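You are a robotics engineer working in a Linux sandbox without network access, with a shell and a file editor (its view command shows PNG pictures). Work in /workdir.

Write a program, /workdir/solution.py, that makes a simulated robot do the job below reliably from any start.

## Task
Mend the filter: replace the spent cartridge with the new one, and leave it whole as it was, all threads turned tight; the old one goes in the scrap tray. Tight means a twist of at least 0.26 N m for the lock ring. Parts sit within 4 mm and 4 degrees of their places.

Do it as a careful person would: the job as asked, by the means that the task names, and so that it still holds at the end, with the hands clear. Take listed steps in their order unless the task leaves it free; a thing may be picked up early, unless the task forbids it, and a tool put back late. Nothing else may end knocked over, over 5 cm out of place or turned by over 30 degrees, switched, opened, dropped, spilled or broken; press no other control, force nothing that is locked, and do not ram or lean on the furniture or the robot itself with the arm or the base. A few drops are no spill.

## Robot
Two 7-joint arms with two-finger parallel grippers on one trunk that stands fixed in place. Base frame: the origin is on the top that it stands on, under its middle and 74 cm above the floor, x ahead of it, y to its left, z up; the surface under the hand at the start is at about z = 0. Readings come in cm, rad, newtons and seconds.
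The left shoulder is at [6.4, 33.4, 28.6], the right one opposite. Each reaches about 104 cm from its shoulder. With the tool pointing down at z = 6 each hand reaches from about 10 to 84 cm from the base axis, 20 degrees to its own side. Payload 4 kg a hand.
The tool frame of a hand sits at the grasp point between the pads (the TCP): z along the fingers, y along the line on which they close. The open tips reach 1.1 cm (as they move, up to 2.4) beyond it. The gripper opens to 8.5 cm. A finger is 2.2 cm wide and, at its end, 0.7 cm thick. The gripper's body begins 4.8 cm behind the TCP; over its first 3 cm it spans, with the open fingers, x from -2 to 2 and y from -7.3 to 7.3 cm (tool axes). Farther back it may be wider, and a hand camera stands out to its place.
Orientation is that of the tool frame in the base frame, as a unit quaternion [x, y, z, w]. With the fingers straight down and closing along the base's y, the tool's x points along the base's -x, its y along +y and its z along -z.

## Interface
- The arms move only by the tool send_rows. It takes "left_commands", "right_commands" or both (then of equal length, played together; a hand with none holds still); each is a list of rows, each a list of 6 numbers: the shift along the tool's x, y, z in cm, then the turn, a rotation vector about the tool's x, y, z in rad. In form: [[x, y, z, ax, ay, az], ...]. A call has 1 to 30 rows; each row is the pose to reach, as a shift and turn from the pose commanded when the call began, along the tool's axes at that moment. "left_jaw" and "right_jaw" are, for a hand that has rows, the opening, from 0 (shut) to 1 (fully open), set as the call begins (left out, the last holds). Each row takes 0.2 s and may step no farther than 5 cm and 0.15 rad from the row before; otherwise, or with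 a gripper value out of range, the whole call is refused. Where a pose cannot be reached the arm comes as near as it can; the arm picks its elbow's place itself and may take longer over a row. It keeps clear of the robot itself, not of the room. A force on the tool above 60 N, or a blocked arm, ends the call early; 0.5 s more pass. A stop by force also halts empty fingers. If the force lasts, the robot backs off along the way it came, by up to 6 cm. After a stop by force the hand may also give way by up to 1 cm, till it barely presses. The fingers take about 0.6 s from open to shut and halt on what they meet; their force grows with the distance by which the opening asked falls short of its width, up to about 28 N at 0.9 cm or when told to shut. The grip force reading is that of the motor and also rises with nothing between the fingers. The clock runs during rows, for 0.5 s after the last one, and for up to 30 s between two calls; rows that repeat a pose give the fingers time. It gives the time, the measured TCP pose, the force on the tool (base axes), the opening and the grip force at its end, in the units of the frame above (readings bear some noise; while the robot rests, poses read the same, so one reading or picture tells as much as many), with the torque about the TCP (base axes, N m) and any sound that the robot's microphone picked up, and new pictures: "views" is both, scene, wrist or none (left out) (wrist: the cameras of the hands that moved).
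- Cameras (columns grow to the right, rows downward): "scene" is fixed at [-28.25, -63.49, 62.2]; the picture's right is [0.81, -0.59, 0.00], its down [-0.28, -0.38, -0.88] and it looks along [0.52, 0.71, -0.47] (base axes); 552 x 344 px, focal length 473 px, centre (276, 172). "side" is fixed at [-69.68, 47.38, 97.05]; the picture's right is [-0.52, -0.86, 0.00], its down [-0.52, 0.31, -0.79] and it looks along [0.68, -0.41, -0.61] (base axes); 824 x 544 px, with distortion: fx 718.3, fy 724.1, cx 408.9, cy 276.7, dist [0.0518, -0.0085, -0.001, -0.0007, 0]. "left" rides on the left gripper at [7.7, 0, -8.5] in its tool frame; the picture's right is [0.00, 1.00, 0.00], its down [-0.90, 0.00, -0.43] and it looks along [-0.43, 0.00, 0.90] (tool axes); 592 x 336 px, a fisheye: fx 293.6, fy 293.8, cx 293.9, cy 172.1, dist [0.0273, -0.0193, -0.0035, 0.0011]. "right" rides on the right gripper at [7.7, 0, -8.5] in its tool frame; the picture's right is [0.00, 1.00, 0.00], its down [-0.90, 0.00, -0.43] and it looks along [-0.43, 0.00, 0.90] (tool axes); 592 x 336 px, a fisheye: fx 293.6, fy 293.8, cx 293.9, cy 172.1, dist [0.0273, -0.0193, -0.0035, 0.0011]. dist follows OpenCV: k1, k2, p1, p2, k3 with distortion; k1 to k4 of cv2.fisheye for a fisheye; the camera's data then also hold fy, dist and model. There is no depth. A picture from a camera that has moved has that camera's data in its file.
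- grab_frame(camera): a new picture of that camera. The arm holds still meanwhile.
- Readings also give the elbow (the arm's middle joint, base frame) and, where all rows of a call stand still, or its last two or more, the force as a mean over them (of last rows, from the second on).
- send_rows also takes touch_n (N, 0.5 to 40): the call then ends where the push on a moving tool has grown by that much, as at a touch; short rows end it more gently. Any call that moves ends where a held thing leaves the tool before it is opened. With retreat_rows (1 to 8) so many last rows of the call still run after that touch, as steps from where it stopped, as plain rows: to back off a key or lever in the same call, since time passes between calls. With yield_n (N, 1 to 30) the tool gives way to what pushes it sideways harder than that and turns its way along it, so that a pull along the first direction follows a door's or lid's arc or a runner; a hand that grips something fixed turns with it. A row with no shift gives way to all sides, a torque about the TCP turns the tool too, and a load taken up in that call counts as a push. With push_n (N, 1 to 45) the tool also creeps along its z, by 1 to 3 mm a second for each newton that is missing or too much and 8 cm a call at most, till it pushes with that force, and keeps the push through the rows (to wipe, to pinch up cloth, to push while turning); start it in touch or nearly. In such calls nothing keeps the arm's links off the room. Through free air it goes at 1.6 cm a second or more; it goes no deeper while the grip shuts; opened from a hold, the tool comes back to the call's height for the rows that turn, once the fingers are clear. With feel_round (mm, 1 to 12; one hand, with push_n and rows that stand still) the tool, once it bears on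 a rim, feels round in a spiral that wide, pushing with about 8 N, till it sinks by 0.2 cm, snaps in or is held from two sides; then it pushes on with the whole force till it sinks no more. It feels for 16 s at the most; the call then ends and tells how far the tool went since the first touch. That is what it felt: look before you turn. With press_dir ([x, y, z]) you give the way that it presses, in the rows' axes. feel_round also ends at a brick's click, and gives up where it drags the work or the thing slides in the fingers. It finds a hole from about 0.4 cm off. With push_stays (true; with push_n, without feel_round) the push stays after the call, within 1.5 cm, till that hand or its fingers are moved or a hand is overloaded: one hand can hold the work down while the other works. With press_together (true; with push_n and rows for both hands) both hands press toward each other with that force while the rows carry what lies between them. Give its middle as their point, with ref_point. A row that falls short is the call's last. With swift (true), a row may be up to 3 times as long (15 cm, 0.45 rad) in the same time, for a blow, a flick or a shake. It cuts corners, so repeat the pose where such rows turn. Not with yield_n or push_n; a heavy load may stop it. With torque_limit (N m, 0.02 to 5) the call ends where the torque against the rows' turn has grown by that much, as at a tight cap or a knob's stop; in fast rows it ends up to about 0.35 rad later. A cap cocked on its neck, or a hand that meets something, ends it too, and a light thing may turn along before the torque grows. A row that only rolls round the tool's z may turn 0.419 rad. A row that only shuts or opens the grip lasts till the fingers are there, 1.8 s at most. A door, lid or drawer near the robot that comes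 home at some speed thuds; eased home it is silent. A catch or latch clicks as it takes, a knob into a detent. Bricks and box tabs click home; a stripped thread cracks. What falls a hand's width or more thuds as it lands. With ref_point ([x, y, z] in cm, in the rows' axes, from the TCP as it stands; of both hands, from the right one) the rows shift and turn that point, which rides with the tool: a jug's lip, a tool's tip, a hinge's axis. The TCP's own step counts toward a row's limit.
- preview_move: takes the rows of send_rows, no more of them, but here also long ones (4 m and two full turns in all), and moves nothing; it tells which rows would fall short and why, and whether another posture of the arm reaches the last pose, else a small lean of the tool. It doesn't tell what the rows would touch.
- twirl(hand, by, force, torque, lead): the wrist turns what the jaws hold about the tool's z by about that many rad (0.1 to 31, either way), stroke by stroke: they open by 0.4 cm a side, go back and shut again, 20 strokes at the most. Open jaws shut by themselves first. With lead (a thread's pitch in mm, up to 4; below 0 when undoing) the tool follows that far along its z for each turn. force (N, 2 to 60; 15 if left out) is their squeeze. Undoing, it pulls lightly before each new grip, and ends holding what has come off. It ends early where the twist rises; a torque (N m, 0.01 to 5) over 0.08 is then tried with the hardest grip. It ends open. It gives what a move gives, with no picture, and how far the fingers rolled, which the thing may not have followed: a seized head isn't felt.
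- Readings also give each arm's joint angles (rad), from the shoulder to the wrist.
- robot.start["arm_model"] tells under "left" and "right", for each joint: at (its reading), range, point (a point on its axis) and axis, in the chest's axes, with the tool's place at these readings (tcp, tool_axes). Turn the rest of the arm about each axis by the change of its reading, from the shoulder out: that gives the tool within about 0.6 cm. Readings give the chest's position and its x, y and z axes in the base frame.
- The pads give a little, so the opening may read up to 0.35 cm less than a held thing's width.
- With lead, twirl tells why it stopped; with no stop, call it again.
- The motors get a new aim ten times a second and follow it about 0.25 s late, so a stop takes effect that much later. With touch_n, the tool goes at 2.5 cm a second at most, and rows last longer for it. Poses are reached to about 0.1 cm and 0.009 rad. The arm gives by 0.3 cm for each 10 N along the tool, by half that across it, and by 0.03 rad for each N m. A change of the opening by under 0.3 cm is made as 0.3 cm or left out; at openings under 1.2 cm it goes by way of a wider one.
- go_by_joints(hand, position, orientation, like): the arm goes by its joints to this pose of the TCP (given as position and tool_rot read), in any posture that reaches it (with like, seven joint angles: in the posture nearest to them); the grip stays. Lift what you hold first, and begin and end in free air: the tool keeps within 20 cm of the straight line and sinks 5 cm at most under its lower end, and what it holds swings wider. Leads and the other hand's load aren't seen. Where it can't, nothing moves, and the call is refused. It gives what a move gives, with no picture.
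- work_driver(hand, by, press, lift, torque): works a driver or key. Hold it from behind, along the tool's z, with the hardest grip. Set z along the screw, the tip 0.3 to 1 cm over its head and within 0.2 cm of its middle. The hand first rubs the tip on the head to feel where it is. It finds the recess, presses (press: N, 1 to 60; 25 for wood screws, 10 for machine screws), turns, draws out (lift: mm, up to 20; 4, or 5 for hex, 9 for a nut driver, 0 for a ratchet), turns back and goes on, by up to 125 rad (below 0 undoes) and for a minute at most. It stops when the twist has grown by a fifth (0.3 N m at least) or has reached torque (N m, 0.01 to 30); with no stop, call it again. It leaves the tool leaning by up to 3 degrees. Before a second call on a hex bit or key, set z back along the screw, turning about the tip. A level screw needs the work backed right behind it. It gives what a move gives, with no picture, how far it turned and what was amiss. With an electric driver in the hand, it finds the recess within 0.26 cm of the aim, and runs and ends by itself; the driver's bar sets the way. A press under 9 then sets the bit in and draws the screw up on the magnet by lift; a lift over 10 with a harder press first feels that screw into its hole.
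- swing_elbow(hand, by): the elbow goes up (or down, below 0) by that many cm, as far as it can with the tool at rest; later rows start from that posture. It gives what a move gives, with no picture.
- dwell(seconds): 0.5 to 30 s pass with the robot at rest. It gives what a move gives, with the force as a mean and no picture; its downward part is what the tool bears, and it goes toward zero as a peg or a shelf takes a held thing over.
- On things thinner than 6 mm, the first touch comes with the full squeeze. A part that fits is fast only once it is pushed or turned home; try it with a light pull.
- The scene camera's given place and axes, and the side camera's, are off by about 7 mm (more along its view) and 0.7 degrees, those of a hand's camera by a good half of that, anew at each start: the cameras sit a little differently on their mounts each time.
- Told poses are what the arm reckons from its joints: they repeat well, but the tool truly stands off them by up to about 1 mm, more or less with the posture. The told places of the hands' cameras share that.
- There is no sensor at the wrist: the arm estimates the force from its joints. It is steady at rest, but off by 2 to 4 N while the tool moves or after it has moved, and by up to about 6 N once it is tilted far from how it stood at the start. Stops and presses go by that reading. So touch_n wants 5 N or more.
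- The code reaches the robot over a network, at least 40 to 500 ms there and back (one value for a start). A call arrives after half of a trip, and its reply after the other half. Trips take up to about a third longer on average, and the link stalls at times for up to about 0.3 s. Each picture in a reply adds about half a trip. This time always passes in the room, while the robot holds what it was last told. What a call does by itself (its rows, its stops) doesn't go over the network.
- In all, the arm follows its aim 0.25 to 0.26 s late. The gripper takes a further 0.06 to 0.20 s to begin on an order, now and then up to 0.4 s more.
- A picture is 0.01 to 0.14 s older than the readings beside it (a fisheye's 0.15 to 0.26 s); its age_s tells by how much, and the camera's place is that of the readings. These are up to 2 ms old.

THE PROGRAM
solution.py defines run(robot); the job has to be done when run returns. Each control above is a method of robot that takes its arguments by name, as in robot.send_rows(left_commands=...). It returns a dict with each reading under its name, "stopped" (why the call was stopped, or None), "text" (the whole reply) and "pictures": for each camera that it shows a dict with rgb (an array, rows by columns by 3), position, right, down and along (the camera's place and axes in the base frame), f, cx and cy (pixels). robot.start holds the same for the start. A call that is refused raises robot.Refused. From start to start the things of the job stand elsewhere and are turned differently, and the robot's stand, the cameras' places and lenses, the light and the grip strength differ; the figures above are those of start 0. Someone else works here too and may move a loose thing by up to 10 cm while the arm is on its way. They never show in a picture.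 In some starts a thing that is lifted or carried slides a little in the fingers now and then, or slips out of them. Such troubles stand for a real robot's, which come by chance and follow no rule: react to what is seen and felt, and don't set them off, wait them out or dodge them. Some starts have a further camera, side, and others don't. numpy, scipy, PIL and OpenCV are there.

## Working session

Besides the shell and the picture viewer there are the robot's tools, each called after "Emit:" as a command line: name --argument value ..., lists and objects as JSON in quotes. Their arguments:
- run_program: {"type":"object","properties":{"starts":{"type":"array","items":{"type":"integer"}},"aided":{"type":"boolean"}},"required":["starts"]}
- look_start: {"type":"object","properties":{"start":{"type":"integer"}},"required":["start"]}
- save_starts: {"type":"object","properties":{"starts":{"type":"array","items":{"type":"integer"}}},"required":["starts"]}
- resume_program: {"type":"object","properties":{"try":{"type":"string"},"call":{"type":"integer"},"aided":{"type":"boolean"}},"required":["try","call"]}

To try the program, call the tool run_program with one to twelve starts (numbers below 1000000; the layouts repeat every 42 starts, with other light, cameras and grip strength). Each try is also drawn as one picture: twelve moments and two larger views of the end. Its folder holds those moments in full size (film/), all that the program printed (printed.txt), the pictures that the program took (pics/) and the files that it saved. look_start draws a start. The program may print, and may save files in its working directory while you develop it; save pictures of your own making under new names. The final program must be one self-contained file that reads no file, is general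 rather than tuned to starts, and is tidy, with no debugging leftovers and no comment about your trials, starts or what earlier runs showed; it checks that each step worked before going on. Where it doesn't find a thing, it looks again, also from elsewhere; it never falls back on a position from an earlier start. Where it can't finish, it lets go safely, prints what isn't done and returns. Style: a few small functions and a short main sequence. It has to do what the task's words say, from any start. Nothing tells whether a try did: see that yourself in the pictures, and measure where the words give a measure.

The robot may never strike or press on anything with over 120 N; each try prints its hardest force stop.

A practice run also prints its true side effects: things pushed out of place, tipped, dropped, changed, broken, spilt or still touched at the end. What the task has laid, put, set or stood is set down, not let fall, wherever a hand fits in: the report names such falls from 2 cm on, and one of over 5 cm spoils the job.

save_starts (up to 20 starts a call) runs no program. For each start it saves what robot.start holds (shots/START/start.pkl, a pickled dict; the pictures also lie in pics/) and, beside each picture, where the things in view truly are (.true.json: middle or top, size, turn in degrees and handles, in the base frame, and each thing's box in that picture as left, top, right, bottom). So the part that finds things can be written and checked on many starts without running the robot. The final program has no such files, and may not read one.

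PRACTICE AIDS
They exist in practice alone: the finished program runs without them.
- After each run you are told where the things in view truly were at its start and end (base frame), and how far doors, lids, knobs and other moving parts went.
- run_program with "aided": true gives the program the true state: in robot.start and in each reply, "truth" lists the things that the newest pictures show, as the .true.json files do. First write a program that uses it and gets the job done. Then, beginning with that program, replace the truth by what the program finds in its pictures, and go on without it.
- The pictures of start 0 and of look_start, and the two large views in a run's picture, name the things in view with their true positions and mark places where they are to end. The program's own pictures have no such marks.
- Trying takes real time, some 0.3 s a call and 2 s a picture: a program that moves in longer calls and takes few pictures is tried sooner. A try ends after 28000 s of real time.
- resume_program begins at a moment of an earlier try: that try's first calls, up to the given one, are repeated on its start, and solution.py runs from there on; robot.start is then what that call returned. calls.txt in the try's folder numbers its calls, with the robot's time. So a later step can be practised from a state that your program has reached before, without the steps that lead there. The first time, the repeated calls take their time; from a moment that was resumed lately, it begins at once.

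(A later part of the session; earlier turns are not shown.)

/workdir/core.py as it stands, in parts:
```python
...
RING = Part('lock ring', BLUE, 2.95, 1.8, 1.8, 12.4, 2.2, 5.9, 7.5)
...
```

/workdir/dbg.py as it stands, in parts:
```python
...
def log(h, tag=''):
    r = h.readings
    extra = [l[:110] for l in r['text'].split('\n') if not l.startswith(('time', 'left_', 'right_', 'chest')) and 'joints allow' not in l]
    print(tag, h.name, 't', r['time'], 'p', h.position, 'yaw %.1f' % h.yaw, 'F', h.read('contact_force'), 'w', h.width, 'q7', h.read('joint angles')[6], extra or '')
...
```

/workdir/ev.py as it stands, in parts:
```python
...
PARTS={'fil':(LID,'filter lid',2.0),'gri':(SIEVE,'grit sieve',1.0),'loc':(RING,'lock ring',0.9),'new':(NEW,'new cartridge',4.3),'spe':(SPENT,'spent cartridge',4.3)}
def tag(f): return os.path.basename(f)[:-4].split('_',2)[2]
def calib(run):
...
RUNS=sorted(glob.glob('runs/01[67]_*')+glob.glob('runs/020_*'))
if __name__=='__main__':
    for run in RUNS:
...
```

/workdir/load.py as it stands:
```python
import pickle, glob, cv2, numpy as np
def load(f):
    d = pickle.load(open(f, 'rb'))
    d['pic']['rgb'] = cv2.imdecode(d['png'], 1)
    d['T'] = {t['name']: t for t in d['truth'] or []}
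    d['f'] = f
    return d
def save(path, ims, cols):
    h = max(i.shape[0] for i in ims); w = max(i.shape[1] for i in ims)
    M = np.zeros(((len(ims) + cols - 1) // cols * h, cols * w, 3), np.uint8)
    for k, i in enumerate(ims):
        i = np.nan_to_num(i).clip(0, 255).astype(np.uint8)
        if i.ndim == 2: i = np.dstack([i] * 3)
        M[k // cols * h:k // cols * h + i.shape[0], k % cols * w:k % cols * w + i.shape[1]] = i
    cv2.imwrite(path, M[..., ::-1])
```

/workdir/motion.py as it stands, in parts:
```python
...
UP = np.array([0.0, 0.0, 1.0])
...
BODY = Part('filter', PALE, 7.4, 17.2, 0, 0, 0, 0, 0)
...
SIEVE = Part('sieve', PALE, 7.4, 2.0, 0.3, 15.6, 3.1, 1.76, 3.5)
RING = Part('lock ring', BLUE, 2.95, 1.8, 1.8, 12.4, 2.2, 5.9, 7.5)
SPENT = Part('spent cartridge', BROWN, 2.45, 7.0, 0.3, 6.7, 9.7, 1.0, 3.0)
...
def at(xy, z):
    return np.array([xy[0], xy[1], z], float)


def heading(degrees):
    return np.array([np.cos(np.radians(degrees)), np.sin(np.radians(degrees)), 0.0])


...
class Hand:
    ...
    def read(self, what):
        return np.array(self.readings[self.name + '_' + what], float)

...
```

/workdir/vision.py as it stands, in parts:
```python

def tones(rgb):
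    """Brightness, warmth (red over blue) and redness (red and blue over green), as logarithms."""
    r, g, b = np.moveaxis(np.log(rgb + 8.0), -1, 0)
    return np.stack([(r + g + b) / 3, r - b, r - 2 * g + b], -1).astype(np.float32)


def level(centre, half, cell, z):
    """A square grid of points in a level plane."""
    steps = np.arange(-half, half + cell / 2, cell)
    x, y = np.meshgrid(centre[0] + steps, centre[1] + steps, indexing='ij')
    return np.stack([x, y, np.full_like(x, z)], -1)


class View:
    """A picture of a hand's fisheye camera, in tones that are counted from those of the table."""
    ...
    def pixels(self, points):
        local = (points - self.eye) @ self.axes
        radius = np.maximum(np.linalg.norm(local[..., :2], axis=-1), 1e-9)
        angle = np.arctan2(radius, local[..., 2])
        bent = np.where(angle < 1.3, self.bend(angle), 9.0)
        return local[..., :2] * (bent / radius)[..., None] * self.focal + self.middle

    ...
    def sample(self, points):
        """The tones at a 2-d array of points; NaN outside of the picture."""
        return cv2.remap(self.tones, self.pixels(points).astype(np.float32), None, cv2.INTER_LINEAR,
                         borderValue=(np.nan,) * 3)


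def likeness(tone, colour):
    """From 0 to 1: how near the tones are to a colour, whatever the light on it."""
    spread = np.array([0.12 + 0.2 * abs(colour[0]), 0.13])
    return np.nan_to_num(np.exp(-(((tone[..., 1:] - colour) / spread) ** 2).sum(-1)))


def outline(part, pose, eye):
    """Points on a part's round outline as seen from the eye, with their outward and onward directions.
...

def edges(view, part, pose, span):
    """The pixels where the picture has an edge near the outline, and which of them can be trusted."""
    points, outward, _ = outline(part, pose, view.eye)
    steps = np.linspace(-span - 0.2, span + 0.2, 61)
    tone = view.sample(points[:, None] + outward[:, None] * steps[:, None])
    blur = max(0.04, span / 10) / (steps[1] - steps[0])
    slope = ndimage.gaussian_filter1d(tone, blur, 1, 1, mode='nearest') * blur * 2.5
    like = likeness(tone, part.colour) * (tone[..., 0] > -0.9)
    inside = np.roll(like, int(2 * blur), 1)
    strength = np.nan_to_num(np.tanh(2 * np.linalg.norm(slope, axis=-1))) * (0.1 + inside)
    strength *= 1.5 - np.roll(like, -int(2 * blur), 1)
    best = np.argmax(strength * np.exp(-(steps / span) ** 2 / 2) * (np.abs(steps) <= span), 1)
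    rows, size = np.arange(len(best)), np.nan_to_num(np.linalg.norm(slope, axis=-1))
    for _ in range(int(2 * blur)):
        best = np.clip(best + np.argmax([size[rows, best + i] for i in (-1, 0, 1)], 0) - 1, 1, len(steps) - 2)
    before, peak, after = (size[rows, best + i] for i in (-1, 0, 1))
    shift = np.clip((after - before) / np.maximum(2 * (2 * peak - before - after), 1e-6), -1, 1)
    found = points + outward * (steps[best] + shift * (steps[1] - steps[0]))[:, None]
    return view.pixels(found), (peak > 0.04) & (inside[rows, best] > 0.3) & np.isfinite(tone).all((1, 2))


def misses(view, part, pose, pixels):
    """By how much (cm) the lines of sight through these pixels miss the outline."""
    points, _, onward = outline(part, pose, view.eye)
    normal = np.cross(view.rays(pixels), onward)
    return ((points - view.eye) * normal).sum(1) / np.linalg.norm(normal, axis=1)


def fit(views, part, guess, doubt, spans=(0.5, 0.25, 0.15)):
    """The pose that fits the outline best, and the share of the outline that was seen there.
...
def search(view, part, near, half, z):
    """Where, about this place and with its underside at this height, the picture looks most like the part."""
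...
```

View /workdir/v/a.png

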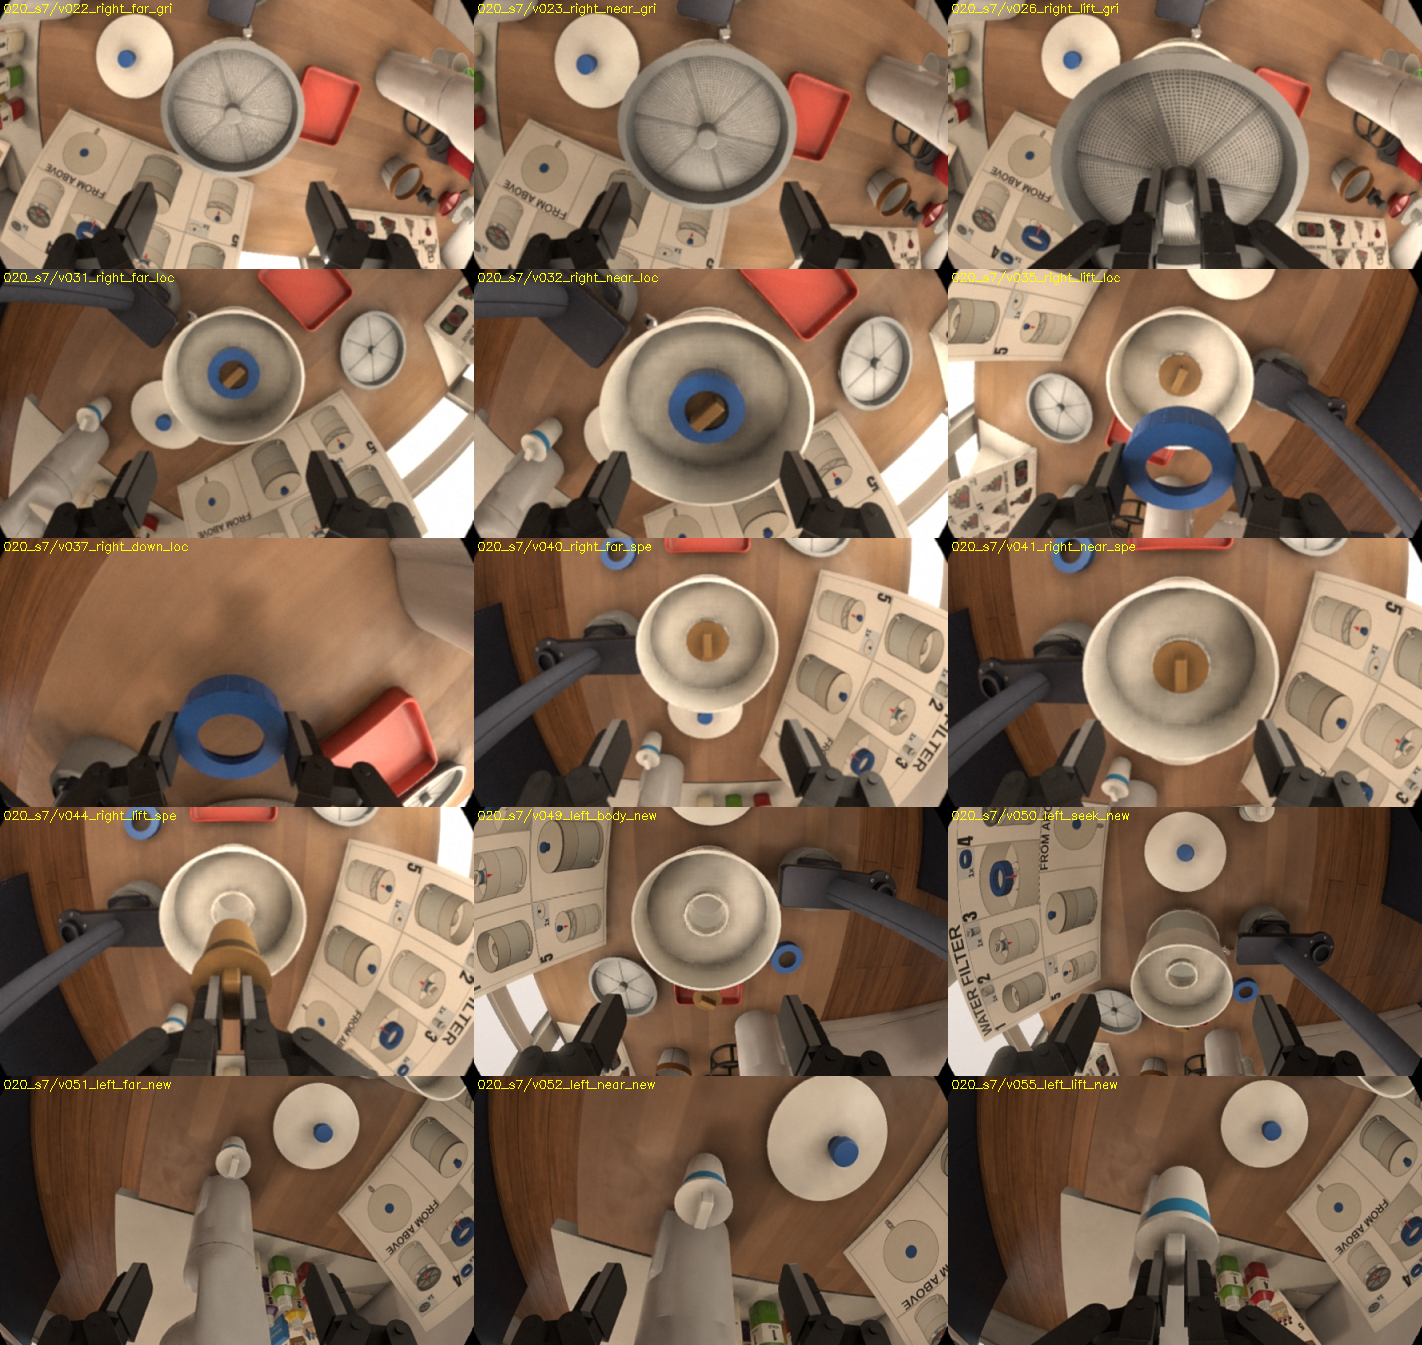

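```bash
cd /workdir && cat motion.py vision.py > core.py && cat > ev1.py <<'E'
from ev import *
res=collections.defaultdict(list)
for run in RUNS:
    C=calib(run)
    for f in sorted(glob.glob(run+'/v*.pkl')):
        t=tag(f); a=t.split('_')
        if len(a)<2 or a[0] not in ('far','near','low','left','body','seek'): continue
        d=load(f); mount,wood,e0=C[d['hand']]
        v=View(d['pic'],mount,wood)
        part,name,half=PARTS[a[1]]
        if a[0]=='body':
            if 'water filter' not in d['T']: continue
            T=d['T']['water filter']; c=at(T['centre'],0)+heading(T['yaw']+90)*1.5; part=BODY; key='body_'+a[1]
        else:
            if name not in d['T']: continue
            T=d['T'][name]; c=np.array(T['centre'])-UP*half; key=t+('F' if c[2]>3 else 'T')
        t0=time.time()
        g,sc=search(v,part,c+[2,-2,0],12,c[2])
        p,sh=fit([v],part,g,[.5,.5,0,0,0])
        res[key].append((np.linalg.norm(g[:2]-c[:2]),sc,np.linalg.norm(p[:2]-c[:2]-e0),sh,time.time()-t0,f))
for k,r in sorted(res.items()):
    A=np.array([x[:5] for x in r]); ok=A[:,0]<0.8
    print('%-11s n %2d lost %d score %.2f..%.2f err med %.2f max %.2f share %.2f..%.2f t %.2f'%(k,len(A),(~ok).sum(),A[ok,1].min() if ok.any() else 0,A[ok,1].max() if ok.any() else 0,np.median(A[ok,2]),A[ok,2].max() if ok.any() else 0,A[ok,3].min() if ok.any() else 0,A[ok,3].max() if ok.any() else 0,A[:,4].mean()),[(x[5][5:-4],round(x[1],2),round(x[3],2)) for x in r if x[0]>=0.8][:3])
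E
python ev1.py 2>&1 | grep -v Warn
```

```text
body_fil    n  5 lost 0 score 0.78..0.86 err med 0.09 max 0.12 share 0.29..0.34 t 0.10 []
body_gri    n  6 lost 0 score 0.62..0.76 err med 0.06 max 0.09 share 0.70..0.91 t 0.08 []
body_loc    n  8 lost 0 score 0.60..0.81 err med 0.03 max 0.05 share 0.70..0.92 t 0.08 []
body_new    n 10 lost 0 score 0.66..0.81 err med 0.05 max 0.06 share 0.59..0.89 t 0.08 []
far_filF    n 13 lost 0 score 0.59..0.89 err med 0.02 max 0.05 share 0.81..0.97 t 0.07 []
far_filT    n  4 lost 0 score 0.87..0.92 err med 0.08 max 0.10 share 0.57..0.83 t 0.09 []
far_griF    n 12 lost 0 score 0.71..0.76 err med 0.02 max 0.07 share 0.64..0.83 t 0.07 []
far_griT    n  7 lost 0 score 0.83..0.93 err med 0.07 max 0.08 share 0.82..0.99 t 0.09 []
far_locF    n 17 lost 0 score 0.81..0.90 err med 0.03 max 0.09 share 0.62..0.71 t 0.09 []
far_locT    n  8 lost 0 score 0.51..0.88 err med 0.10 max 0.17 share 0.00..0.61 t 0.09 []
far_newT    n 10 lost 0 score 0.80..0.93 err med 0.08 max 0.12 share 0.52..0.78 t 0.10 []
far_speF    n 11 lost 0 score 0.68..0.75 err med 0.09 max 0.15 share 0.12..0.39 t 0.09 []
left_filF   n  4 lost 0 score 0.77..0.88 err med 0.04 max 0.08 share 0.84..0.98 t 0.07 []
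left_filT   n 12 lost 0 score 0.66..0.93 err med 0.05 max 0.08 share 1.00..1.00 t 0.06 []
left_griF   n  5 lost 0 score 0.69..0.72 err med 0.07 max 0.09 share 0.60..0.81 t 0.08 []
left_griT   n 11 lost 0 score 0.82..0.93 err med 0.04 max 0.07 share 1.00..1.00 t 0.06 []
left_locF   n 13 lost 0 score 0.51..0.87 err med 0.05 max 0.41 share 0.32..0.63 t 0.08 []
left_locT   n 10 lost 0 score 0.69..0.87 err med 0.38 max 0.43 share 0.22..0.38 t 0.11 []
left_newF   n  8 lost 0 score 0.61..0.78 err med 0.05 max 0.09 share 0.88..1.00 t 0.09 []
left_speT   n 10 lost 0 score 0.37..0.80 err med 0.07 max 0.10 share 0.19..0.29 t 0.07 []
low_filF    n 13 lost 0 score 0.46..0.62 err med 0.02 max 0.04 share 0.70..0.89 t 0.07 []
low_filT    n  4 lost 0 score 0.58..0.66 err med 0.05 max 0.08 share 0.86..0.89 t 0.05 []
low_griF    n 12 lost 0 score 0.39..0.52 err med 0.03 max 0.08 share 0.60..0.80 t 0.08 []
low_griT    n  6 lost 0 score 0.54..0.66 err med 0.04 max 0.08 share 0.84..0.89 t 0.06 []
low_locF    n 10 lost 0 score 0.67..0.85 err med 0.05 max 0.09 share 0.36..0.64 t 0.07 []
low_locT    n  8 lost 0 score 0.74..0.87 err med 0.08 max 0.45 share 0.14..0.47 t 0.10 []
low_newT    n  9 lost 0 score 0.76..0.88 err med 0.05 max 0.10 share 0.70..0.97 t 0.09 []
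low_speF    n 11 lost 0 score 0.72..0.80 err med 0.06 max 0.14 share 0.39..0.90 t 0.09 []
near_filF   n 13 lost 0 score 0.59..0.87 err med 0.02 max 0.04 share 0.80..0.97 t 0.07 []
near_filT   n  5 lost 1 score 0.78..0.91 err med 0.03 max 0.08 share 1.00..1.00 t 0.06 [('020_start7/v097_left_near_fil', np.float64(0.6), np.float64(0.78))]
near_griF   n 12 lost 0 score 0.67..0.73 err med 0.02 max 0.04 share 0.63..0.88 t 0.08 []
near_griT   n  7 lost 0 score 0.82..0.93 err med 0.04 max 0.07 share 1.00..1.00 t 0.06 []
near_locF   n 17 lost 0 score 0.75..0.88 err med 0.04 max 0.11 share 0.42..0.64 t 0.08 []
near_locT   n  8 lost 0 score 0.79..0.87 err med 0.29 max 0.44 share 0.21..0.42 t 0.11 []
near_newT   n  9 lost 0 score 0.80..0.91 err med 0.05 max 0.08 share 0.74..1.00 t 0.09 []
near_speF   n 11 lost 0 score 0.75..0.82 err med 0.06 max 0.12 share 0.37..0.79 t 0.09 []
seek_newT   n  4 lost 2 score 0.63..0.88 err med 0.11 max 0.12 share 0.50..0.52 t 0.10 [('020_start28/v055_left_seek_new', np.float64(0.25), np.float64(0.22)), ('020_start7/v050_left_seek_new', np.float64(0.23), np.float64(0.12))]
```

```bash
cd /workdir && cat > ov.py <<'E'
from ev import *
def overlay(v,part,pose,true=None,span=0.25,zoom=4,half=70):
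    im=cv2.resize(v.picture['rgb'],None,fx=zoom,fy=zoom,interpolation=cv2.INTER_CUBIC)
    P=lambda q:(int(q[0]*zoom+zoom/2),int(q[1]*zoom+zoom/2))
    pts=v.pixels(outline(part,pose,v.eye)[0])
    px,good=edges(v,part,pose,span)
    for q in pts: cv2.circle(im,P(q),1,(255,255,0),-1)
    if true is not None:
        for q in v.pixels(outline(part,true,v.eye)[0]): cv2.circle(im,P(q),1,(255,0,255),-1)
    for q,g in zip(px,good): cv2.circle(im,P(q),2,(0,255,0) if g else (255,0,0),-1)
    c=pts.mean(0); r=max(np.ptp(pts,axis=0))*0.7
    x,y=P(c); r=int(r*zoom)
    im=cv2.copyMakeBorder(im,2*r,2*r,2*r,2*r,0)[y+r:y+3*r,x+r:x+3*r]
    return cv2.resize(im,(340,340),interpolation=cv2.INTER_AREA)
if __name__=='__main__':
    ims=[]
    for pat in sys.argv[1:]:
      for f in sorted(glob.glob(pat)):
        d=load(f); mount,wood,e0=calib(os.path.dirname(f))[d['hand']]; v=View(d['pic'],mount,wood)
        part,name,half=PARTS[tag(f).split('_')[1]]
        c=np.array(d['T'][name]['centre'])-UP*half
        g,sc=search(v,part,c,5,c[2]); p,sh=fit([v],part,g,[.5,.5,0,0,0])
        im=overlay(v,part,p,np.r_[c,0,0]); cv2.putText(im,f[5:-4]+' %.2f'%sh,(3,12),0,0.4,(255,255,0),1); ims.append(im)
    save('v/a.png',ims[:12],4)
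E
python ov.py 'runs/020_start7/*near_loc*' 'runs/020_start9/*near_loc*' 'runs/020_start28/*near_loc*' 'runs/020_start7/*far_spe*' 'runs/020_start9/*far_spe*' 'runs/020_start9/*left_spe*' 2>&1 | grep -v Warn
```

```text
(no output)
```

View /workdir/v/a.png

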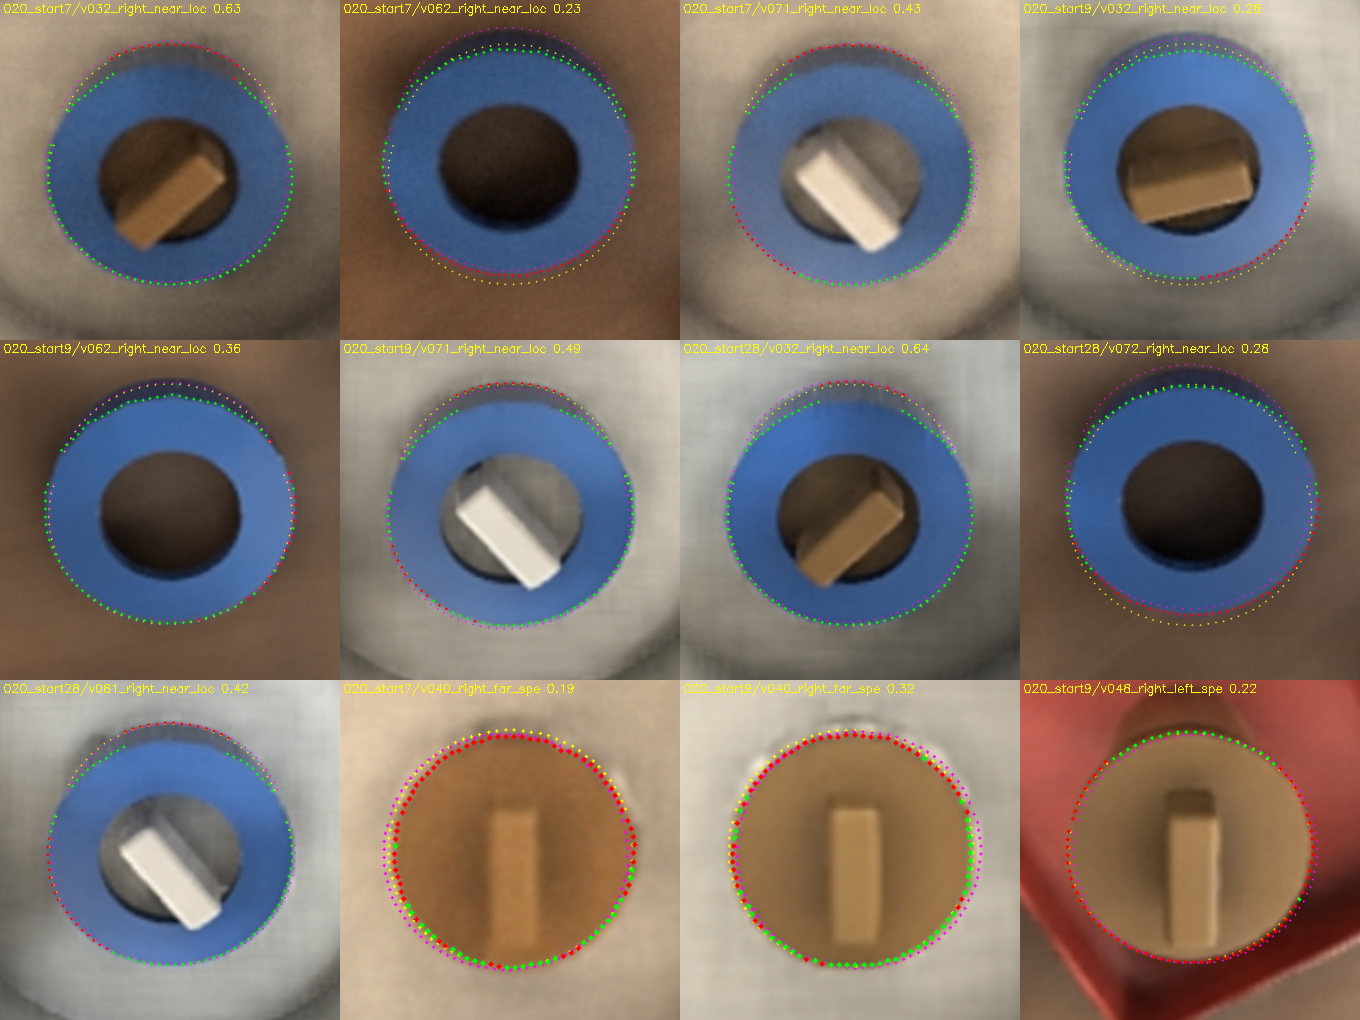

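```bash
cd /workdir && cat > ev2.py <<'E'
from ev import *
from ov import overlay
import core
# ring radius / wall tests, held and free
for R,wall in ((2.95,0),(2.9,0),(2.85,0)):
  part=RING._replace(radius=R,wall=wall)
  res=collections.defaultdict(list)
  for run in RUNS:
    C=calib(run)
    for f in sorted(glob.glob(run+'/v*_loc.pkl')):
        t=tag(f); a=t.split('_')
        if a[0] not in ('far','near','left','lift','down'): continue
        d=load(f); mount,wood,e0=C[d['hand']]
        if 'lock ring' not in d['T']: continue
        v=View(d['pic'],mount,wood)
        T=d['T']['lock ring']; c=np.array(T['centre'])-UP*0.9; key=t+('F' if c[2]>3 else 'T')
        g,sc=search(v,part,c+[2,-2,0],5,c[2])
        p,sh=fit([v],part,g,[.5,.5,0,0,0])
        q,sh2=fit([v],part,g,[.5,.5,1,.1,.1])
        res[key].append((np.linalg.norm(p[:2]-c[:2]-e0),sh,sc,np.linalg.norm(q[:2]-c[:2]-e0),q[2]-c[2],np.degrees(np.hypot(*q[3:])),sh2))
  print(R)
  for k,r in sorted(res.items()):
    A=np.array(r); print(' %-10s'%k,len(A),'med',np.median(A,0),'min',A.min(0),'max',A.max(0))
E
python ev2.py 2>&1 | grep -v Warn
```

```text
2.95
 down_locF  10 med [0.07 0.61 0.59 0.12 0.06 0.71 0.71] min [ 0.04  0.4   0.49  0.04 -0.09  0.05  0.39] max [0.2  0.84 0.67 0.27 0.15 2.89 0.81]
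 down_locT  7 med [0.11 0.59 0.64 0.17 0.16 1.27 0.61] min [0.01 0.52 0.56 0.11 0.03 0.88 0.51] max [0.16 0.68 0.68 0.21 0.2  1.84 0.86]
 far_locF   17 med [0.05 0.92 0.87 0.08 0.03 3.15 1.  ] min [ 0.02  0.79  0.8   0.01 -0.2   1.6   0.87] max [0.11 0.99 0.89 0.15 0.13 6.03 1.  ]
 far_locT   8 med [0.06 0.57 0.84 0.09 0.66 1.91 0.27] min [ 0.02  0.    0.51  0.02 -0.03  0.    0.  ] max [0.14 0.62 0.89 0.29 0.92 5.55 0.47]
 left_locF  13 med [0.07 0.9  0.78 0.09 0.07 0.97 0.92] min [ 0.03  0.59  0.5   0.02 -0.06  0.47  0.6 ] max [0.14 1.   0.87 0.15 0.14 1.71 1.  ]
 left_locT  10 med [0.08 0.51 0.82 0.26 0.45 0.71 0.49] min [0.04 0.27 0.7  0.18 0.36 0.08 0.29] max [0.16 0.56 0.88 0.33 0.58 2.59 0.92]
 lift_locF  17 med [0.08 0.69 0.59 0.12 0.06 0.87 0.72] min [ 0.05  0.31  0.49  0.05 -0.28  0.08  0.3 ] max [ 0.14  0.86  0.65  0.2   0.18 14.19  0.89]
 near_locF  17 med [0.06 0.99 0.84 0.09 0.08 1.37 1.  ] min [ 0.01  0.73  0.74  0.04 -0.03  0.69  0.79] max [0.13 1.   0.89 0.21 0.2  2.54 1.  ]
 near_locT  8 med [0.09 0.51 0.82 0.26 0.45 0.94 0.5 ] min [0.01 0.34 0.79 0.18 0.36 0.15 0.27] max [0.16 0.53 0.87 0.34 0.59 3.29 0.88]
2.9
 down_locF  10 med [0.11 0.5  0.59 0.26 0.21 0.74 0.69] min [0.01 0.34 0.48 0.16 0.06 0.15 0.41] max [0.25 0.66 0.68 0.36 0.31 2.27 0.81]
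 down_locT  7 med [0.17 0.49 0.63 0.29 0.3  1.21 0.6 ] min [0.05 0.34 0.55 0.21 0.17 0.92 0.49] max [0.22 0.52 0.68 0.35 0.35 1.7  0.84]
 far_locF   17 med [0.11 0.57 0.87 0.13 0.43 3.21 1.  ] min [0.01 0.46 0.82 0.04 0.22 1.65 0.87] max [0.17 0.72 0.9  0.23 0.55 6.52 1.  ]
 far_locT   8 med [0.08 0.43 0.85 0.21 1.3  2.05 0.26] min [ 0.06  0.03  0.52  0.12 -0.01  0.06  0.01] max [0.23 0.49 0.89 0.41 1.55 4.35 0.4 ]
 left_locF  13 med [0.13 0.54 0.78 0.21 0.34 0.97 0.89] min [0.06 0.49 0.5  0.14 0.21 0.46 0.59] max [0.2  0.68 0.88 0.28 0.4  1.64 1.  ]
 left_locT  10 med [0.16 0.38 0.82 0.38 0.68 0.54 0.49] min [0.09 0.28 0.69 0.3  0.61 0.1  0.32] max [0.22 0.43 0.87 0.49 0.95 3.39 0.94]
 lift_locF  17 med [0.14 0.5  0.59 0.23 0.22 0.84 0.71] min [0.05 0.21 0.49 0.18 0.13 0.09 0.36] max [0.19 0.81 0.68 0.35 0.29 2.16 0.91]
 near_locF  17 med [0.13 0.56 0.84 0.21 0.36 1.35 1.  ] min [0.07 0.49 0.76 0.1  0.22 0.7  0.79] max [0.19 0.64 0.88 0.35 0.46 2.5  1.  ]
 near_locT  8 med [0.15 0.37 0.82 0.39 0.69 0.66 0.49] min [0.06 0.3  0.79 0.3  0.62 0.13 0.27] max [0.23 0.41 0.87 0.49 0.91 3.73 0.87]
2.85
 down_locF  10 med [0.16 0.44 0.56 0.38 0.35 0.72 0.69] min [0.03 0.37 0.45 0.28 0.22 0.05 0.39] max [0.31 0.53 0.66 0.57 0.46 3.19 0.81]
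 down_locT  7 med [0.22 0.41 0.59 0.43 0.45 1.22 0.6 ] min [0.1  0.27 0.51 0.33 0.33 0.9  0.5 ] max [0.27 0.46 0.66 0.47 0.5  1.61 0.88]
 far_locF   17 med [0.14 0.44 0.89 0.25 0.88 3.12 1.  ] min [0.03 0.32 0.83 0.12 0.66 1.76 0.86] max [0.23 0.5  0.91 0.36 0.97 6.23 1.  ]
 far_locT   8 med [0.13 0.35 0.88 0.36 1.95 1.98 0.25] min [ 0.09  0.3   0.53  0.21 -0.06  0.58  0.02] max [0.18 0.46 0.92 0.5  2.13 4.84 0.44]
 left_locF  13 med [0.19 0.42 0.73 0.34 0.61 0.96 0.91] min [0.07 0.38 0.47 0.28 0.48 0.47 0.6 ] max [0.25 0.44 0.88 0.41 0.67 1.74 1.  ]
 left_locT  10 med [0.2  0.32 0.8  0.5  0.96 0.51 0.49] min [0.09 0.28 0.69 0.42 0.86 0.13 0.34] max [0.28 0.39 0.86 0.57 1.08 2.61 0.96]
 lift_locF  17 med [0.2  0.39 0.56 0.39 0.36 0.8  0.72] min [0.09 0.22 0.47 0.3  0.3  0.09 0.39] max [0.3  0.61 0.67 0.45 0.46 1.54 0.91]
 near_locF  17 med [0.18 0.43 0.83 0.33 0.62 1.34 1.  ] min [0.13 0.39 0.75 0.24 0.47 0.71 0.79] max [0.25 0.46 0.88 0.47 0.73 2.56 1.  ]
 near_locT  8 med [0.22 0.34 0.81 0.51 0.96 0.66 0.51] min [0.1  0.27 0.76 0.42 0.88 0.17 0.27] max [0.27 0.44 0.87 0.56 1.02 2.57 0.89]
```

```bash
cd /workdir && python - <<'E'
s=open('vision.py').read()
old=s[s.index('def edges('):s.index('def misses(')]
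new='''def edges(view, part, pose, span):
    """The pixels where the picture has an edge near the outline, and which of them can be trusted."""
    points, outward, _ = outline(part, pose, view.eye)
    steps = np.linspace(-span - 0.2, span + 0.2, 61)
    pitch = steps[1] - steps[0]
    tone = view.sample(points[:, None] + outward[:, None] * steps[:, None])
    blur = max(0.04, span / 10) / pitch
    shades = np.exp(tone @ np.linalg.inv(TONES))
    slope = ndimage.gaussian_filter1d(shades / shades.mean(1, keepdims=True), blur, 1, 1, mode='nearest')
    size = np.nan_to_num(np.linalg.norm(slope, axis=-1)) * blur * 2.5
    like = likeness(tone, part.colour)
    inside, outside = np.roll(like, int(2 * blur), 1), np.roll(like, -int(2 * blur), 1)
    merit = np.tanh(2 * size) * (0.1 + inside) * (1.5 - outside) * np.exp(-(steps / span) ** 2 / 2)
    peaks = (size > np.roll(size, 1, 1)) & (size >= np.roll(size, -1, 1)) & (np.abs(steps) <= span)
    rows, best = np.arange(len(points)), np.argmax(merit * peaks, 1)
    before, peak, after = (size[rows, best + i] for i in (-1, 0, 1))
    shift = (after - before) / np.maximum(2 * (2 * peak - before - after), 1e-6)
    found = points + outward * (steps[best] + np.clip(shift, -1, 1) * pitch)[:, None]
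    return view.pixels(found), peaks[rows, best] & (peak > 0.05) & (inside[rows, best] > 0.15)


'''
s=s.replace(old,new)
old=s[s.index('def tones('):s.index('def level(')]
new='''TONES = np.array([[1 / 3, 1, 1], [1 / 3, 0, -2], [1 / 3, -1, 1]])


def tones(rgb):
    """Brightness, warmth (red over blue) and redness (red and blue over green), as logarithms."""
    return (np.log(rgb + 8.0) @ TONES).astype(np.float32)


'''
s=s.replace(old,new)
s=s.replace("return np.nan_to_num(np.exp(-(((tone[..., 1:] - colour) / spread) ** 2).sum(-1)))","return np.nan_to_num(np.exp(-(((tone[..., 1:] - colour) / spread) ** 2).sum(-1))) * (tone[..., 0] > -0.9)")
open('vision.py','w').write(s)
s=open('motion.py').read()
s=s.replace("BLUE, 2.95, 1.8, 1.8,","BLUE, 2.97, 1.8, 0,")
open('motion.py','w').write(s)
E
cat motion.py vision.py > core.py; python ev.py 2>&1 | grep -v Warn | cut -c1-170; sed -i 's/((2.95,0),(2.9,0),(2.85,0))/((2.97,0),)/' ev2.py; python ev2.py 2>&1 | grep -v Warn; python ev1.py 2>&1 | grep -v Warn | grep -v '^l[eo]' | cut -c1-100
```

```text
runs/016_start0 right search 0.84 [ 0.33 -0.42] fit [ 0.09 -0.05] [ 0.16 -0.17 -0.2 ] [-0.07 -0.22 -0.05] share 0.95 t 0.8
runs/016_start0 left search 0.82 [-0.17  0.58] fit [-0.11  0.02] [-0.14 -0.03  0.04] [-0.15 -0.55  0.36] share 0.98 t 0.8
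runs/016_start7 right search 0.62 [ 0.33 -0.67] fit [ 0.14 -0.02] [ 0.21 -0.38 -0.5 ] [-0.2   0.22  0.44] share 0.95 t 0.9
runs/016_start7 left search 0.85 [ 0.33 -0.17] fit [-0.08 -0.07] [ 0.4  -0.57 -0.21] [-0.13 -0.05 -0.4 ] share 0.97 t 0.8
runs/017_start1 right search 0.85 [0.08 0.08] fit [-0.01 -0.06] [ 0.27 -0.06  0.94] [0.15 0.07 0.87] share 1.00 t 0.8
runs/017_start1 left search 0.71 [0.58 0.83] fit [0.1  0.06] [-0.47 -0.52 -0.37] [-0.21 -0.05  0.35] share 0.95 t 0.9
runs/017_start25 right search 0.84 [-0.67  0.33] fit [-0.02 -0.15] [0.1  0.34 1.31] [-0.16  0.25 -0.65] share 0.99 t 0.8
runs/017_start25 left search 0.74 [-0.17  0.08] fit [ 0.   -0.01] [ 0.23  0.14 -0.81] [-0.37  0.38 -0.26] share 0.97 t 0.9
runs/017_start28 right search 0.87 [-0.17 -0.67] fit [ 0.08 -0.03] [ 0.17  0.22 -0.45] [-0.16  0.11  0.13] share 0.98 t 0.8
runs/017_start28 left search 0.82 [0.08 0.08] fit [-0.03  0.03] [ 0.04 -0.24 -0.2 ] [-0.32  0.3  -0.56] share 0.98 t 0.8
runs/017_start3 right search 0.61 [-0.17  0.33] fit [-0.12  0.  ] [0.08 0.04 1.11] [0.07 0.31 0.52] share 1.00 t 0.6
runs/017_start3 left search 0.43 [0.08 0.58] fit [0.1  0.06] [-0.13 -0.11 -1.26] [-0.13  0.14  0.14] share 0.93 t 1.1
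runs/017_start5 right search 0.91 [0.08 0.58] fit [-0.07  0.06] [-0.59 -0.24  0.06] [0.05 0.1  0.28] share 0.97 t 0.8
runs/017_start5 left search 0.86 [0.33 0.08] fit [ 0.09 -0.  ] [ 0.18 -0.2  -0.53] [-0.04  0.04  0.45] share 0.96 t 0.7
runs/017_start7 right search 0.62 [ 0.33 -0.67] fit [ 0.13 -0.03] [ 0.07 -0.4  -0.5 ] [-0.25  0.66 -0.6 ] share 0.95 t 0.9
runs/017_start7 left search 0.85 [ 0.58 -0.17] fit [-0.09 -0.06] [ 0.43 -0.58 -0.23] [-0.16 -0.14 -0.28] share 0.97 t 0.8
runs/020_start25 right search 0.70 [-0.67  0.33] fit [-0.04 -0.14] [0.1  0.34 1.31] [-0.16  0.3  -0.87] share 0.98 t 1.0
runs/020_start25 left search 0.72 [-0.17  0.08] fit [ 0.   -0.02] [ 0.17  0.07 -0.8 ] [-0.53  0.58 -0.63] share 0.98 t 0.9
runs/020_start28 right search 0.88 [-0.17 -0.67] fit [ 0.07 -0.03] [ 0.2   0.26 -0.44] [-0.06  0.03  0.17] share 0.98 t 0.8
runs/020_start28 left search 0.82 [-0.17  0.08] fit [-0.03  0.02] [ 0.09 -0.24 -0.22] [-0.34  0.13 -0.15] share 0.97 t 0.8
runs/020_start7 right search 0.61 [ 0.33 -0.67] fit [ 0.14 -0.03] [ 0.2  -0.39 -0.5 ] [-0.26  0.24  0.45] share 0.96 t 0.9
runs/020_start7 left search 0.85 [ 0.58 -0.17] fit [-0.08 -0.06] [ 0.41 -0.59 -0.21] [-0.22 -0.07 -0.42] share 0.96 t 0.9
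runs/020_start9 right search 0.86 [-0.42  0.33] fit [-0.11 -0.03] [-0.46 -0.05  0.05] [-0.34  0.18  0.1 ] share 0.97 t 0.8
runs/020_start9 left search 0.69 [0.08 0.58] fit [0.07 0.05] [ 0.02  0.04 -1.  ] [-0.23  0.06 -0.27] share 0.96 t 0.9
2.97
 down_locF  10 med [0.05 0.79 0.59 0.09 0.08 0.62 0.82] min [ 0.02  0.51  0.47  0.02 -0.    0.42  0.46] max [0.14 0.89 0.65 0.2  0.16 2.56 0.91]
 down_locT  7 med [0.07 0.67 0.6  0.1  0.12 0.94 0.84] min [0.02 0.66 0.54 0.03 0.04 0.3  0.68] max [0.13 0.92 0.68 0.16 0.15 1.28 0.9 ]
 far_locF   17 med [0.03 0.78 0.86 0.1  0.23 1.07 0.86] min [0.01 0.68 0.79 0.01 0.08 0.17 0.76] max [0.07 0.86 0.88 0.19 0.33 3.29 0.91]
 far_locT   8 med [0.05 0.8  0.83 0.14 0.49 2.19 0.85] min [0.02 0.5  0.51 0.02 0.22 1.2  0.5 ] max [0.11 0.97 0.87 0.24 0.61 2.89 0.97]
 left_locF  13 med [0.05 0.98 0.76 0.11 0.15 0.27 0.99] min [0.02 0.82 0.5  0.06 0.08 0.14 0.82] max [0.1  1.   0.86 0.17 0.2  0.62 1.  ]
 left_locT  10 med [0.08 0.93 0.81 0.12 0.22 0.19 1.  ] min [0.01 0.68 0.7  0.06 0.16 0.05 0.7 ] max [0.12 0.99 0.87 0.18 0.25 0.5  1.  ]
 lift_locF  17 med [0.06 0.8  0.58 0.07 0.09 0.7  0.82] min [ 0.03  0.56  0.49  0.03 -0.04  0.24  0.78] max [0.14 0.94 0.65 0.15 0.17 1.35 0.94]
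 near_locF  17 med [0.05 0.98 0.84 0.11 0.16 0.42 1.  ] min [0.02 0.83 0.75 0.04 0.07 0.16 0.97] max [0.12 0.99 0.87 0.21 0.23 0.94 1.  ]
 near_locT  8 med [0.06 0.88 0.82 0.11 0.23 0.17 1.  ] min [0.01 0.67 0.78 0.08 0.16 0.07 0.71] max [0.12 0.99 0.87 0.2  0.27 0.33 1.  ]
body_fil    n  5 lost 0 score 0.79..0.87 err med 0.10 max 0.13 share 0.29..0.39 t 0.10 []
body_gri    n  6 lost 0 score 0.62..0.77 err med 0.05 max 0.09 share 0.86..0.99 t 0.07 []
body_loc    n  8 lost 0 score 0.60..0.81 err med 0.02 max 0.04 share 0.91..1.00 t 0.08 []
body_new    n 10 lost 0 score 0.66..0.81 err med 0.03 max 0.05 share 0.89..1.00 t 0.07 []
far_filF    n 13 lost 0 score 0.59..0.91 err med 0.02 max 0.03 share 0.86..1.00 t 0.06 []
far_filT    n  4 lost 0 score 0.87..0.93 err med 0.07 max 0.09 share 1.00..1.00 t 0.07 []
far_griF    n 12 lost 0 score 0.73..0.77 err med 0.02 max 0.05 share 0.73..0.87 t 0.06 []
far_griT    n  7 lost 0 score 0.83..0.94 err med 0.04 max 0.08 share 1.00..1.00 t 0.07 []
far_locF    n 17 lost 0 score 0.79..0.88 err med 0.03 max 0.06 share 0.68..0.86 t 0.09 []
far_locT    n  8 lost 0 score 0.50..0.87 err med 0.04 max 0.11 share 0.47..0.98 t 0.09 []
far_newT    n 10 lost 0 score 0.81..0.94 err med 0.06 max 0.12 share 0.93..1.00 t 0.07 []
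far_speF    n 11 lost 0 score 0.69..0.76 err med 0.05 max 0.10 share 0.00..0.28 t 0.06 []
near_filF   n 13 lost 0 score 0.59..0.88 err med 0.02 max 0.03 share 0.93..1.00 t 0.06 []
near_filT   n  5 lost 1 score 0.79..0.92 err med 0.03 max 0.07 share 1.00..1.00 t 0.05 [('020_start7
near_griF   n 12 lost 0 score 0.69..0.75 err med 0.02 max 0.04 share 0.70..0.94 t 0.06 []
near_griT   n  7 lost 0 score 0.83..0.93 err med 0.04 max 0.07 share 1.00..1.00 t 0.05 []
near_locF   n 17 lost 0 score 0.74..0.87 err med 0.05 max 0.12 share 0.83..0.99 t 0.09 []
near_locT   n  8 lost 0 score 0.79..0.86 err med 0.06 max 0.12 share 0.67..0.99 t 0.09 []
near_newT   n  9 lost 0 score 0.80..0.91 err med 0.06 max 0.07 share 0.86..1.00 t 0.07 []
near_speF   n 11 lost 0 score 0.77..0.83 err med 0.03 max 0.08 share 0.27..0.71 t 0.07 []
seek_newT   n  4 lost 2 score 0.64..0.89 err med 0.08 max 0.11 share 0.77..1.00 t 0.08 [('020_start2
```

```bash
cd /workdir && sed -i 's/BLUE, 2.97, 1.8, 0,/BLUE, 3.0, 1.8, 0,/' motion.py && cat motion.py vision.py > core.py && python ov.py 'runs/020_start7/*far_spe*' 'runs/020_start9/*far_spe*' 'runs/020_start7/*near_spe*' 'runs/020_start9/*near_spe*' 'runs/020_start7/*lift_spe*' 'runs/020_start9/*down_spe*' 'runs/020_start9/*lift_new*' 'runs/020_start9/*down_new*' 'runs/020_start7/*down_new*' 'runs/020_start28/*down_new*'  'runs/020_start7/*far_new*' 'runs/020_start9/*left_new*' 2>&1 | grep -v Warn
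```

```text
(no output)
```

View /workdir/v/a.png

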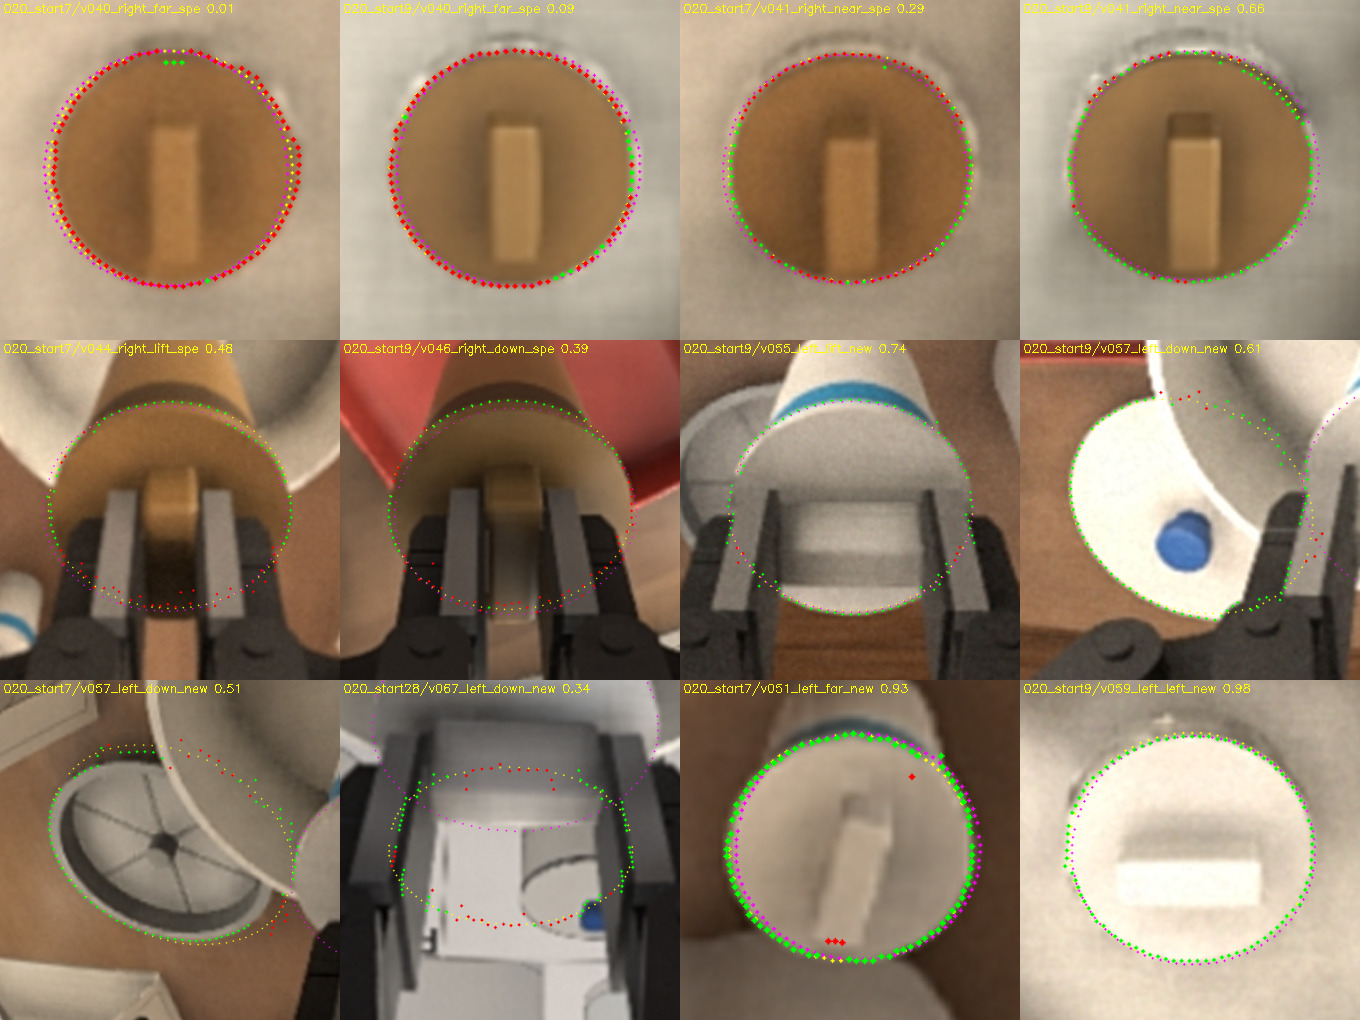

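```bash
cd /workdir && grep -h -E "held|SLIP|MOVED" runs/0{16,17,18,19,20}_*/printed.txt | cut -c1-260; python - <<'E'
from ev import *
for f in sorted(glob.glob('runs/020_start28/v*.pkl'))[40:60]:
    d=pickle.load(open(f,'rb')); T={t['name']:t for t in d['truth']}
    t=T.get('spent cartridge')
    if t and 'spe' in f: print(f[-22:],d['p'],round(d['yaw'],1),d['w'],t['centre'],t['yaw'],t['tilt'])
print(t)
E
```

```text
  held lift filter lid [-0.02  0.03  0.21] tilt 0 w 2.95
  held carry filter lid [-0.04  0.03  0.17] tilt 0 w 2.95
  held set filter lid [-0.02  0.04  0.19] tilt 0 w 2.95
  held down lock ring [-0.08 -0.01  0.05] tilt 1 w 5.95
  held carry new cartridge [-0.03 -0.05  0.36] tilt 0 w 1.0
  held down new cartridge [-0.08 -0.01  0.38] tilt 0 w 1.0
  held set new cartridge [-0.03  0.05  0.42] tilt 0 w 1.0
  held lift grit sieve [-0.   -0.07  3.  ] tilt 0 w 0.0
LIFT left t 101.3 p [16.54  2.98 21.7 ] yaw -15.1 F [ 1.2 -0.1 -1.7] w 0.0 q7 2.072 ['stopped in row 6 (left hand): the held thing left the tool; the commanded pose is now the measured one']
TROUBLE stopped in row 6 (left hand): the held thing left the tool; the commanded pose is now the measured one
  held lift lock ring [ 0.02 -0.05  0.06] tilt 2 w 6.0
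  held down lock ring [ 0.02 -0.01  0.02] tilt 2 w 6.0
  held lift filter lid [ 0.07 -0.09  8.81] tilt 0 w 0.0
  SLIP filter lid tcp [16.48  3.   30.01] stopped in row 4 (le [16.5, 2.9, 18.9] 0 -83.0
 left t 211.6 p [16.68  2.9  15.56] yaw 283.4 F [ 0.6  1.2 -0.4] w 5.96 q7 -2.164 ['fingers rolled: -2.496', 'strokes: 2', 'stopped: it has come off its thread and is still held']
filt [ 11. -14.] l -15 3.0; grit [ 26. -24.] l -15 3.2;   held down grit sieve [0.03 0.07 0.43] tilt 0 w 1.72
  held set grit sieve [0.02 0.04 0.45] tilt 0 w 1.72
lock [ 2. 15.] r -45 3.0;   held lift spent cartridge [ 0.   -0.02 13.01] tilt 0 w 0.0
  SLIP spent cartridge tcp [16.51  3.01 29.37] stopped in row 4 (ri [16.5, 3.1, 11.0] 0 -100.0
  held lift new cartridge [ 0.58 -0.55  1.87] tilt 2 w 0.0
  SLIP new cartridge tcp [  1.   -23.25  11.92] stopped in row 5 (le [0.4, -23.5, 4.4] 2 29.0
  held lift grit sieve [ 0.12  0.69 22.  ] tilt 0 w 0.0
  SLIP grit sieve tcp [33.95 21.89 25.15] stopped in row 8 (ri [33.7, 22.6, 1.0] 0 -84.0
  MOVED filter lid [ 16. -15.] [  6.7 -15.1   2. ] t 623.3 k 1
041_right_near_spe.pkl [16.57  3.02 23.37] -90.0 8.52 [16.5, 3.0, 11.0] -90.0 0
v042_right_low_spe.pkl [16.48  2.95 19.59] -90.0 3.0 [16.5, 3.0, 11.0] -90.0 0
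043_right_grip_spe.pkl [16.52  3.   16.36] -90.0 1.0 [16.5, 3.0, 11.0] -90.0 0
044_right_lift_spe.pkl [16.51  3.01 29.37] -90.0 0.0 [16.5, 3.1, 11.0] -100.0 0
v045_right_far_spe.pkl [16.56  3.1  31.06] -89.8 8.52 [16.5, 3.1, 11.0] -100.0 0
046_right_near_spe.pkl [16.54  3.1  23.34] -90.0 8.52 [16.5, 3.1, 11.0] -100.0 0
v047_right_low_spe.pkl [16.52  3.07 19.66] -90.3 3.0 [16.5, 3.1, 11.0] -100.0 0
048_right_grip_spe.pkl [16.49  3.13 16.36] -89.8 1.0 [16.5, 3.1, 11.0] -90.0 0
049_right_lift_spe.pkl [16.51  3.12 29.98] -89.8 1.0 [16.5, 3.1, 24.6] -90.0 1
50_right_carry_spe.pkl [16.49 19.58 29.97] -30.1 1.0 [16.5, 19.5, 24.6] -30.0 0
051_right_down_spe.pkl [16.49 19.44 13.15] -30.1 1.0 [16.5, 19.4, 7.8] -30.0 0
v052_right_set_spe.pkl [16.53 19.64 10.06] -30.1 1.0 [16.6, 19.6, 4.7] -30.0 0
053_right_left_spe.pkl [16.49 19.59 17.03] -30.1 8.52 [16.6, 19.6, 4.7] -30.0 0
{'name': 'spent cartridge', 'centre': [16.6, 19.6, 4.7], 'size': [4.9, 4.9, 8.6], 'yaw': -30.0, 'tilt': 0, 'foot_top_z': [0.4, 9.0]}
```

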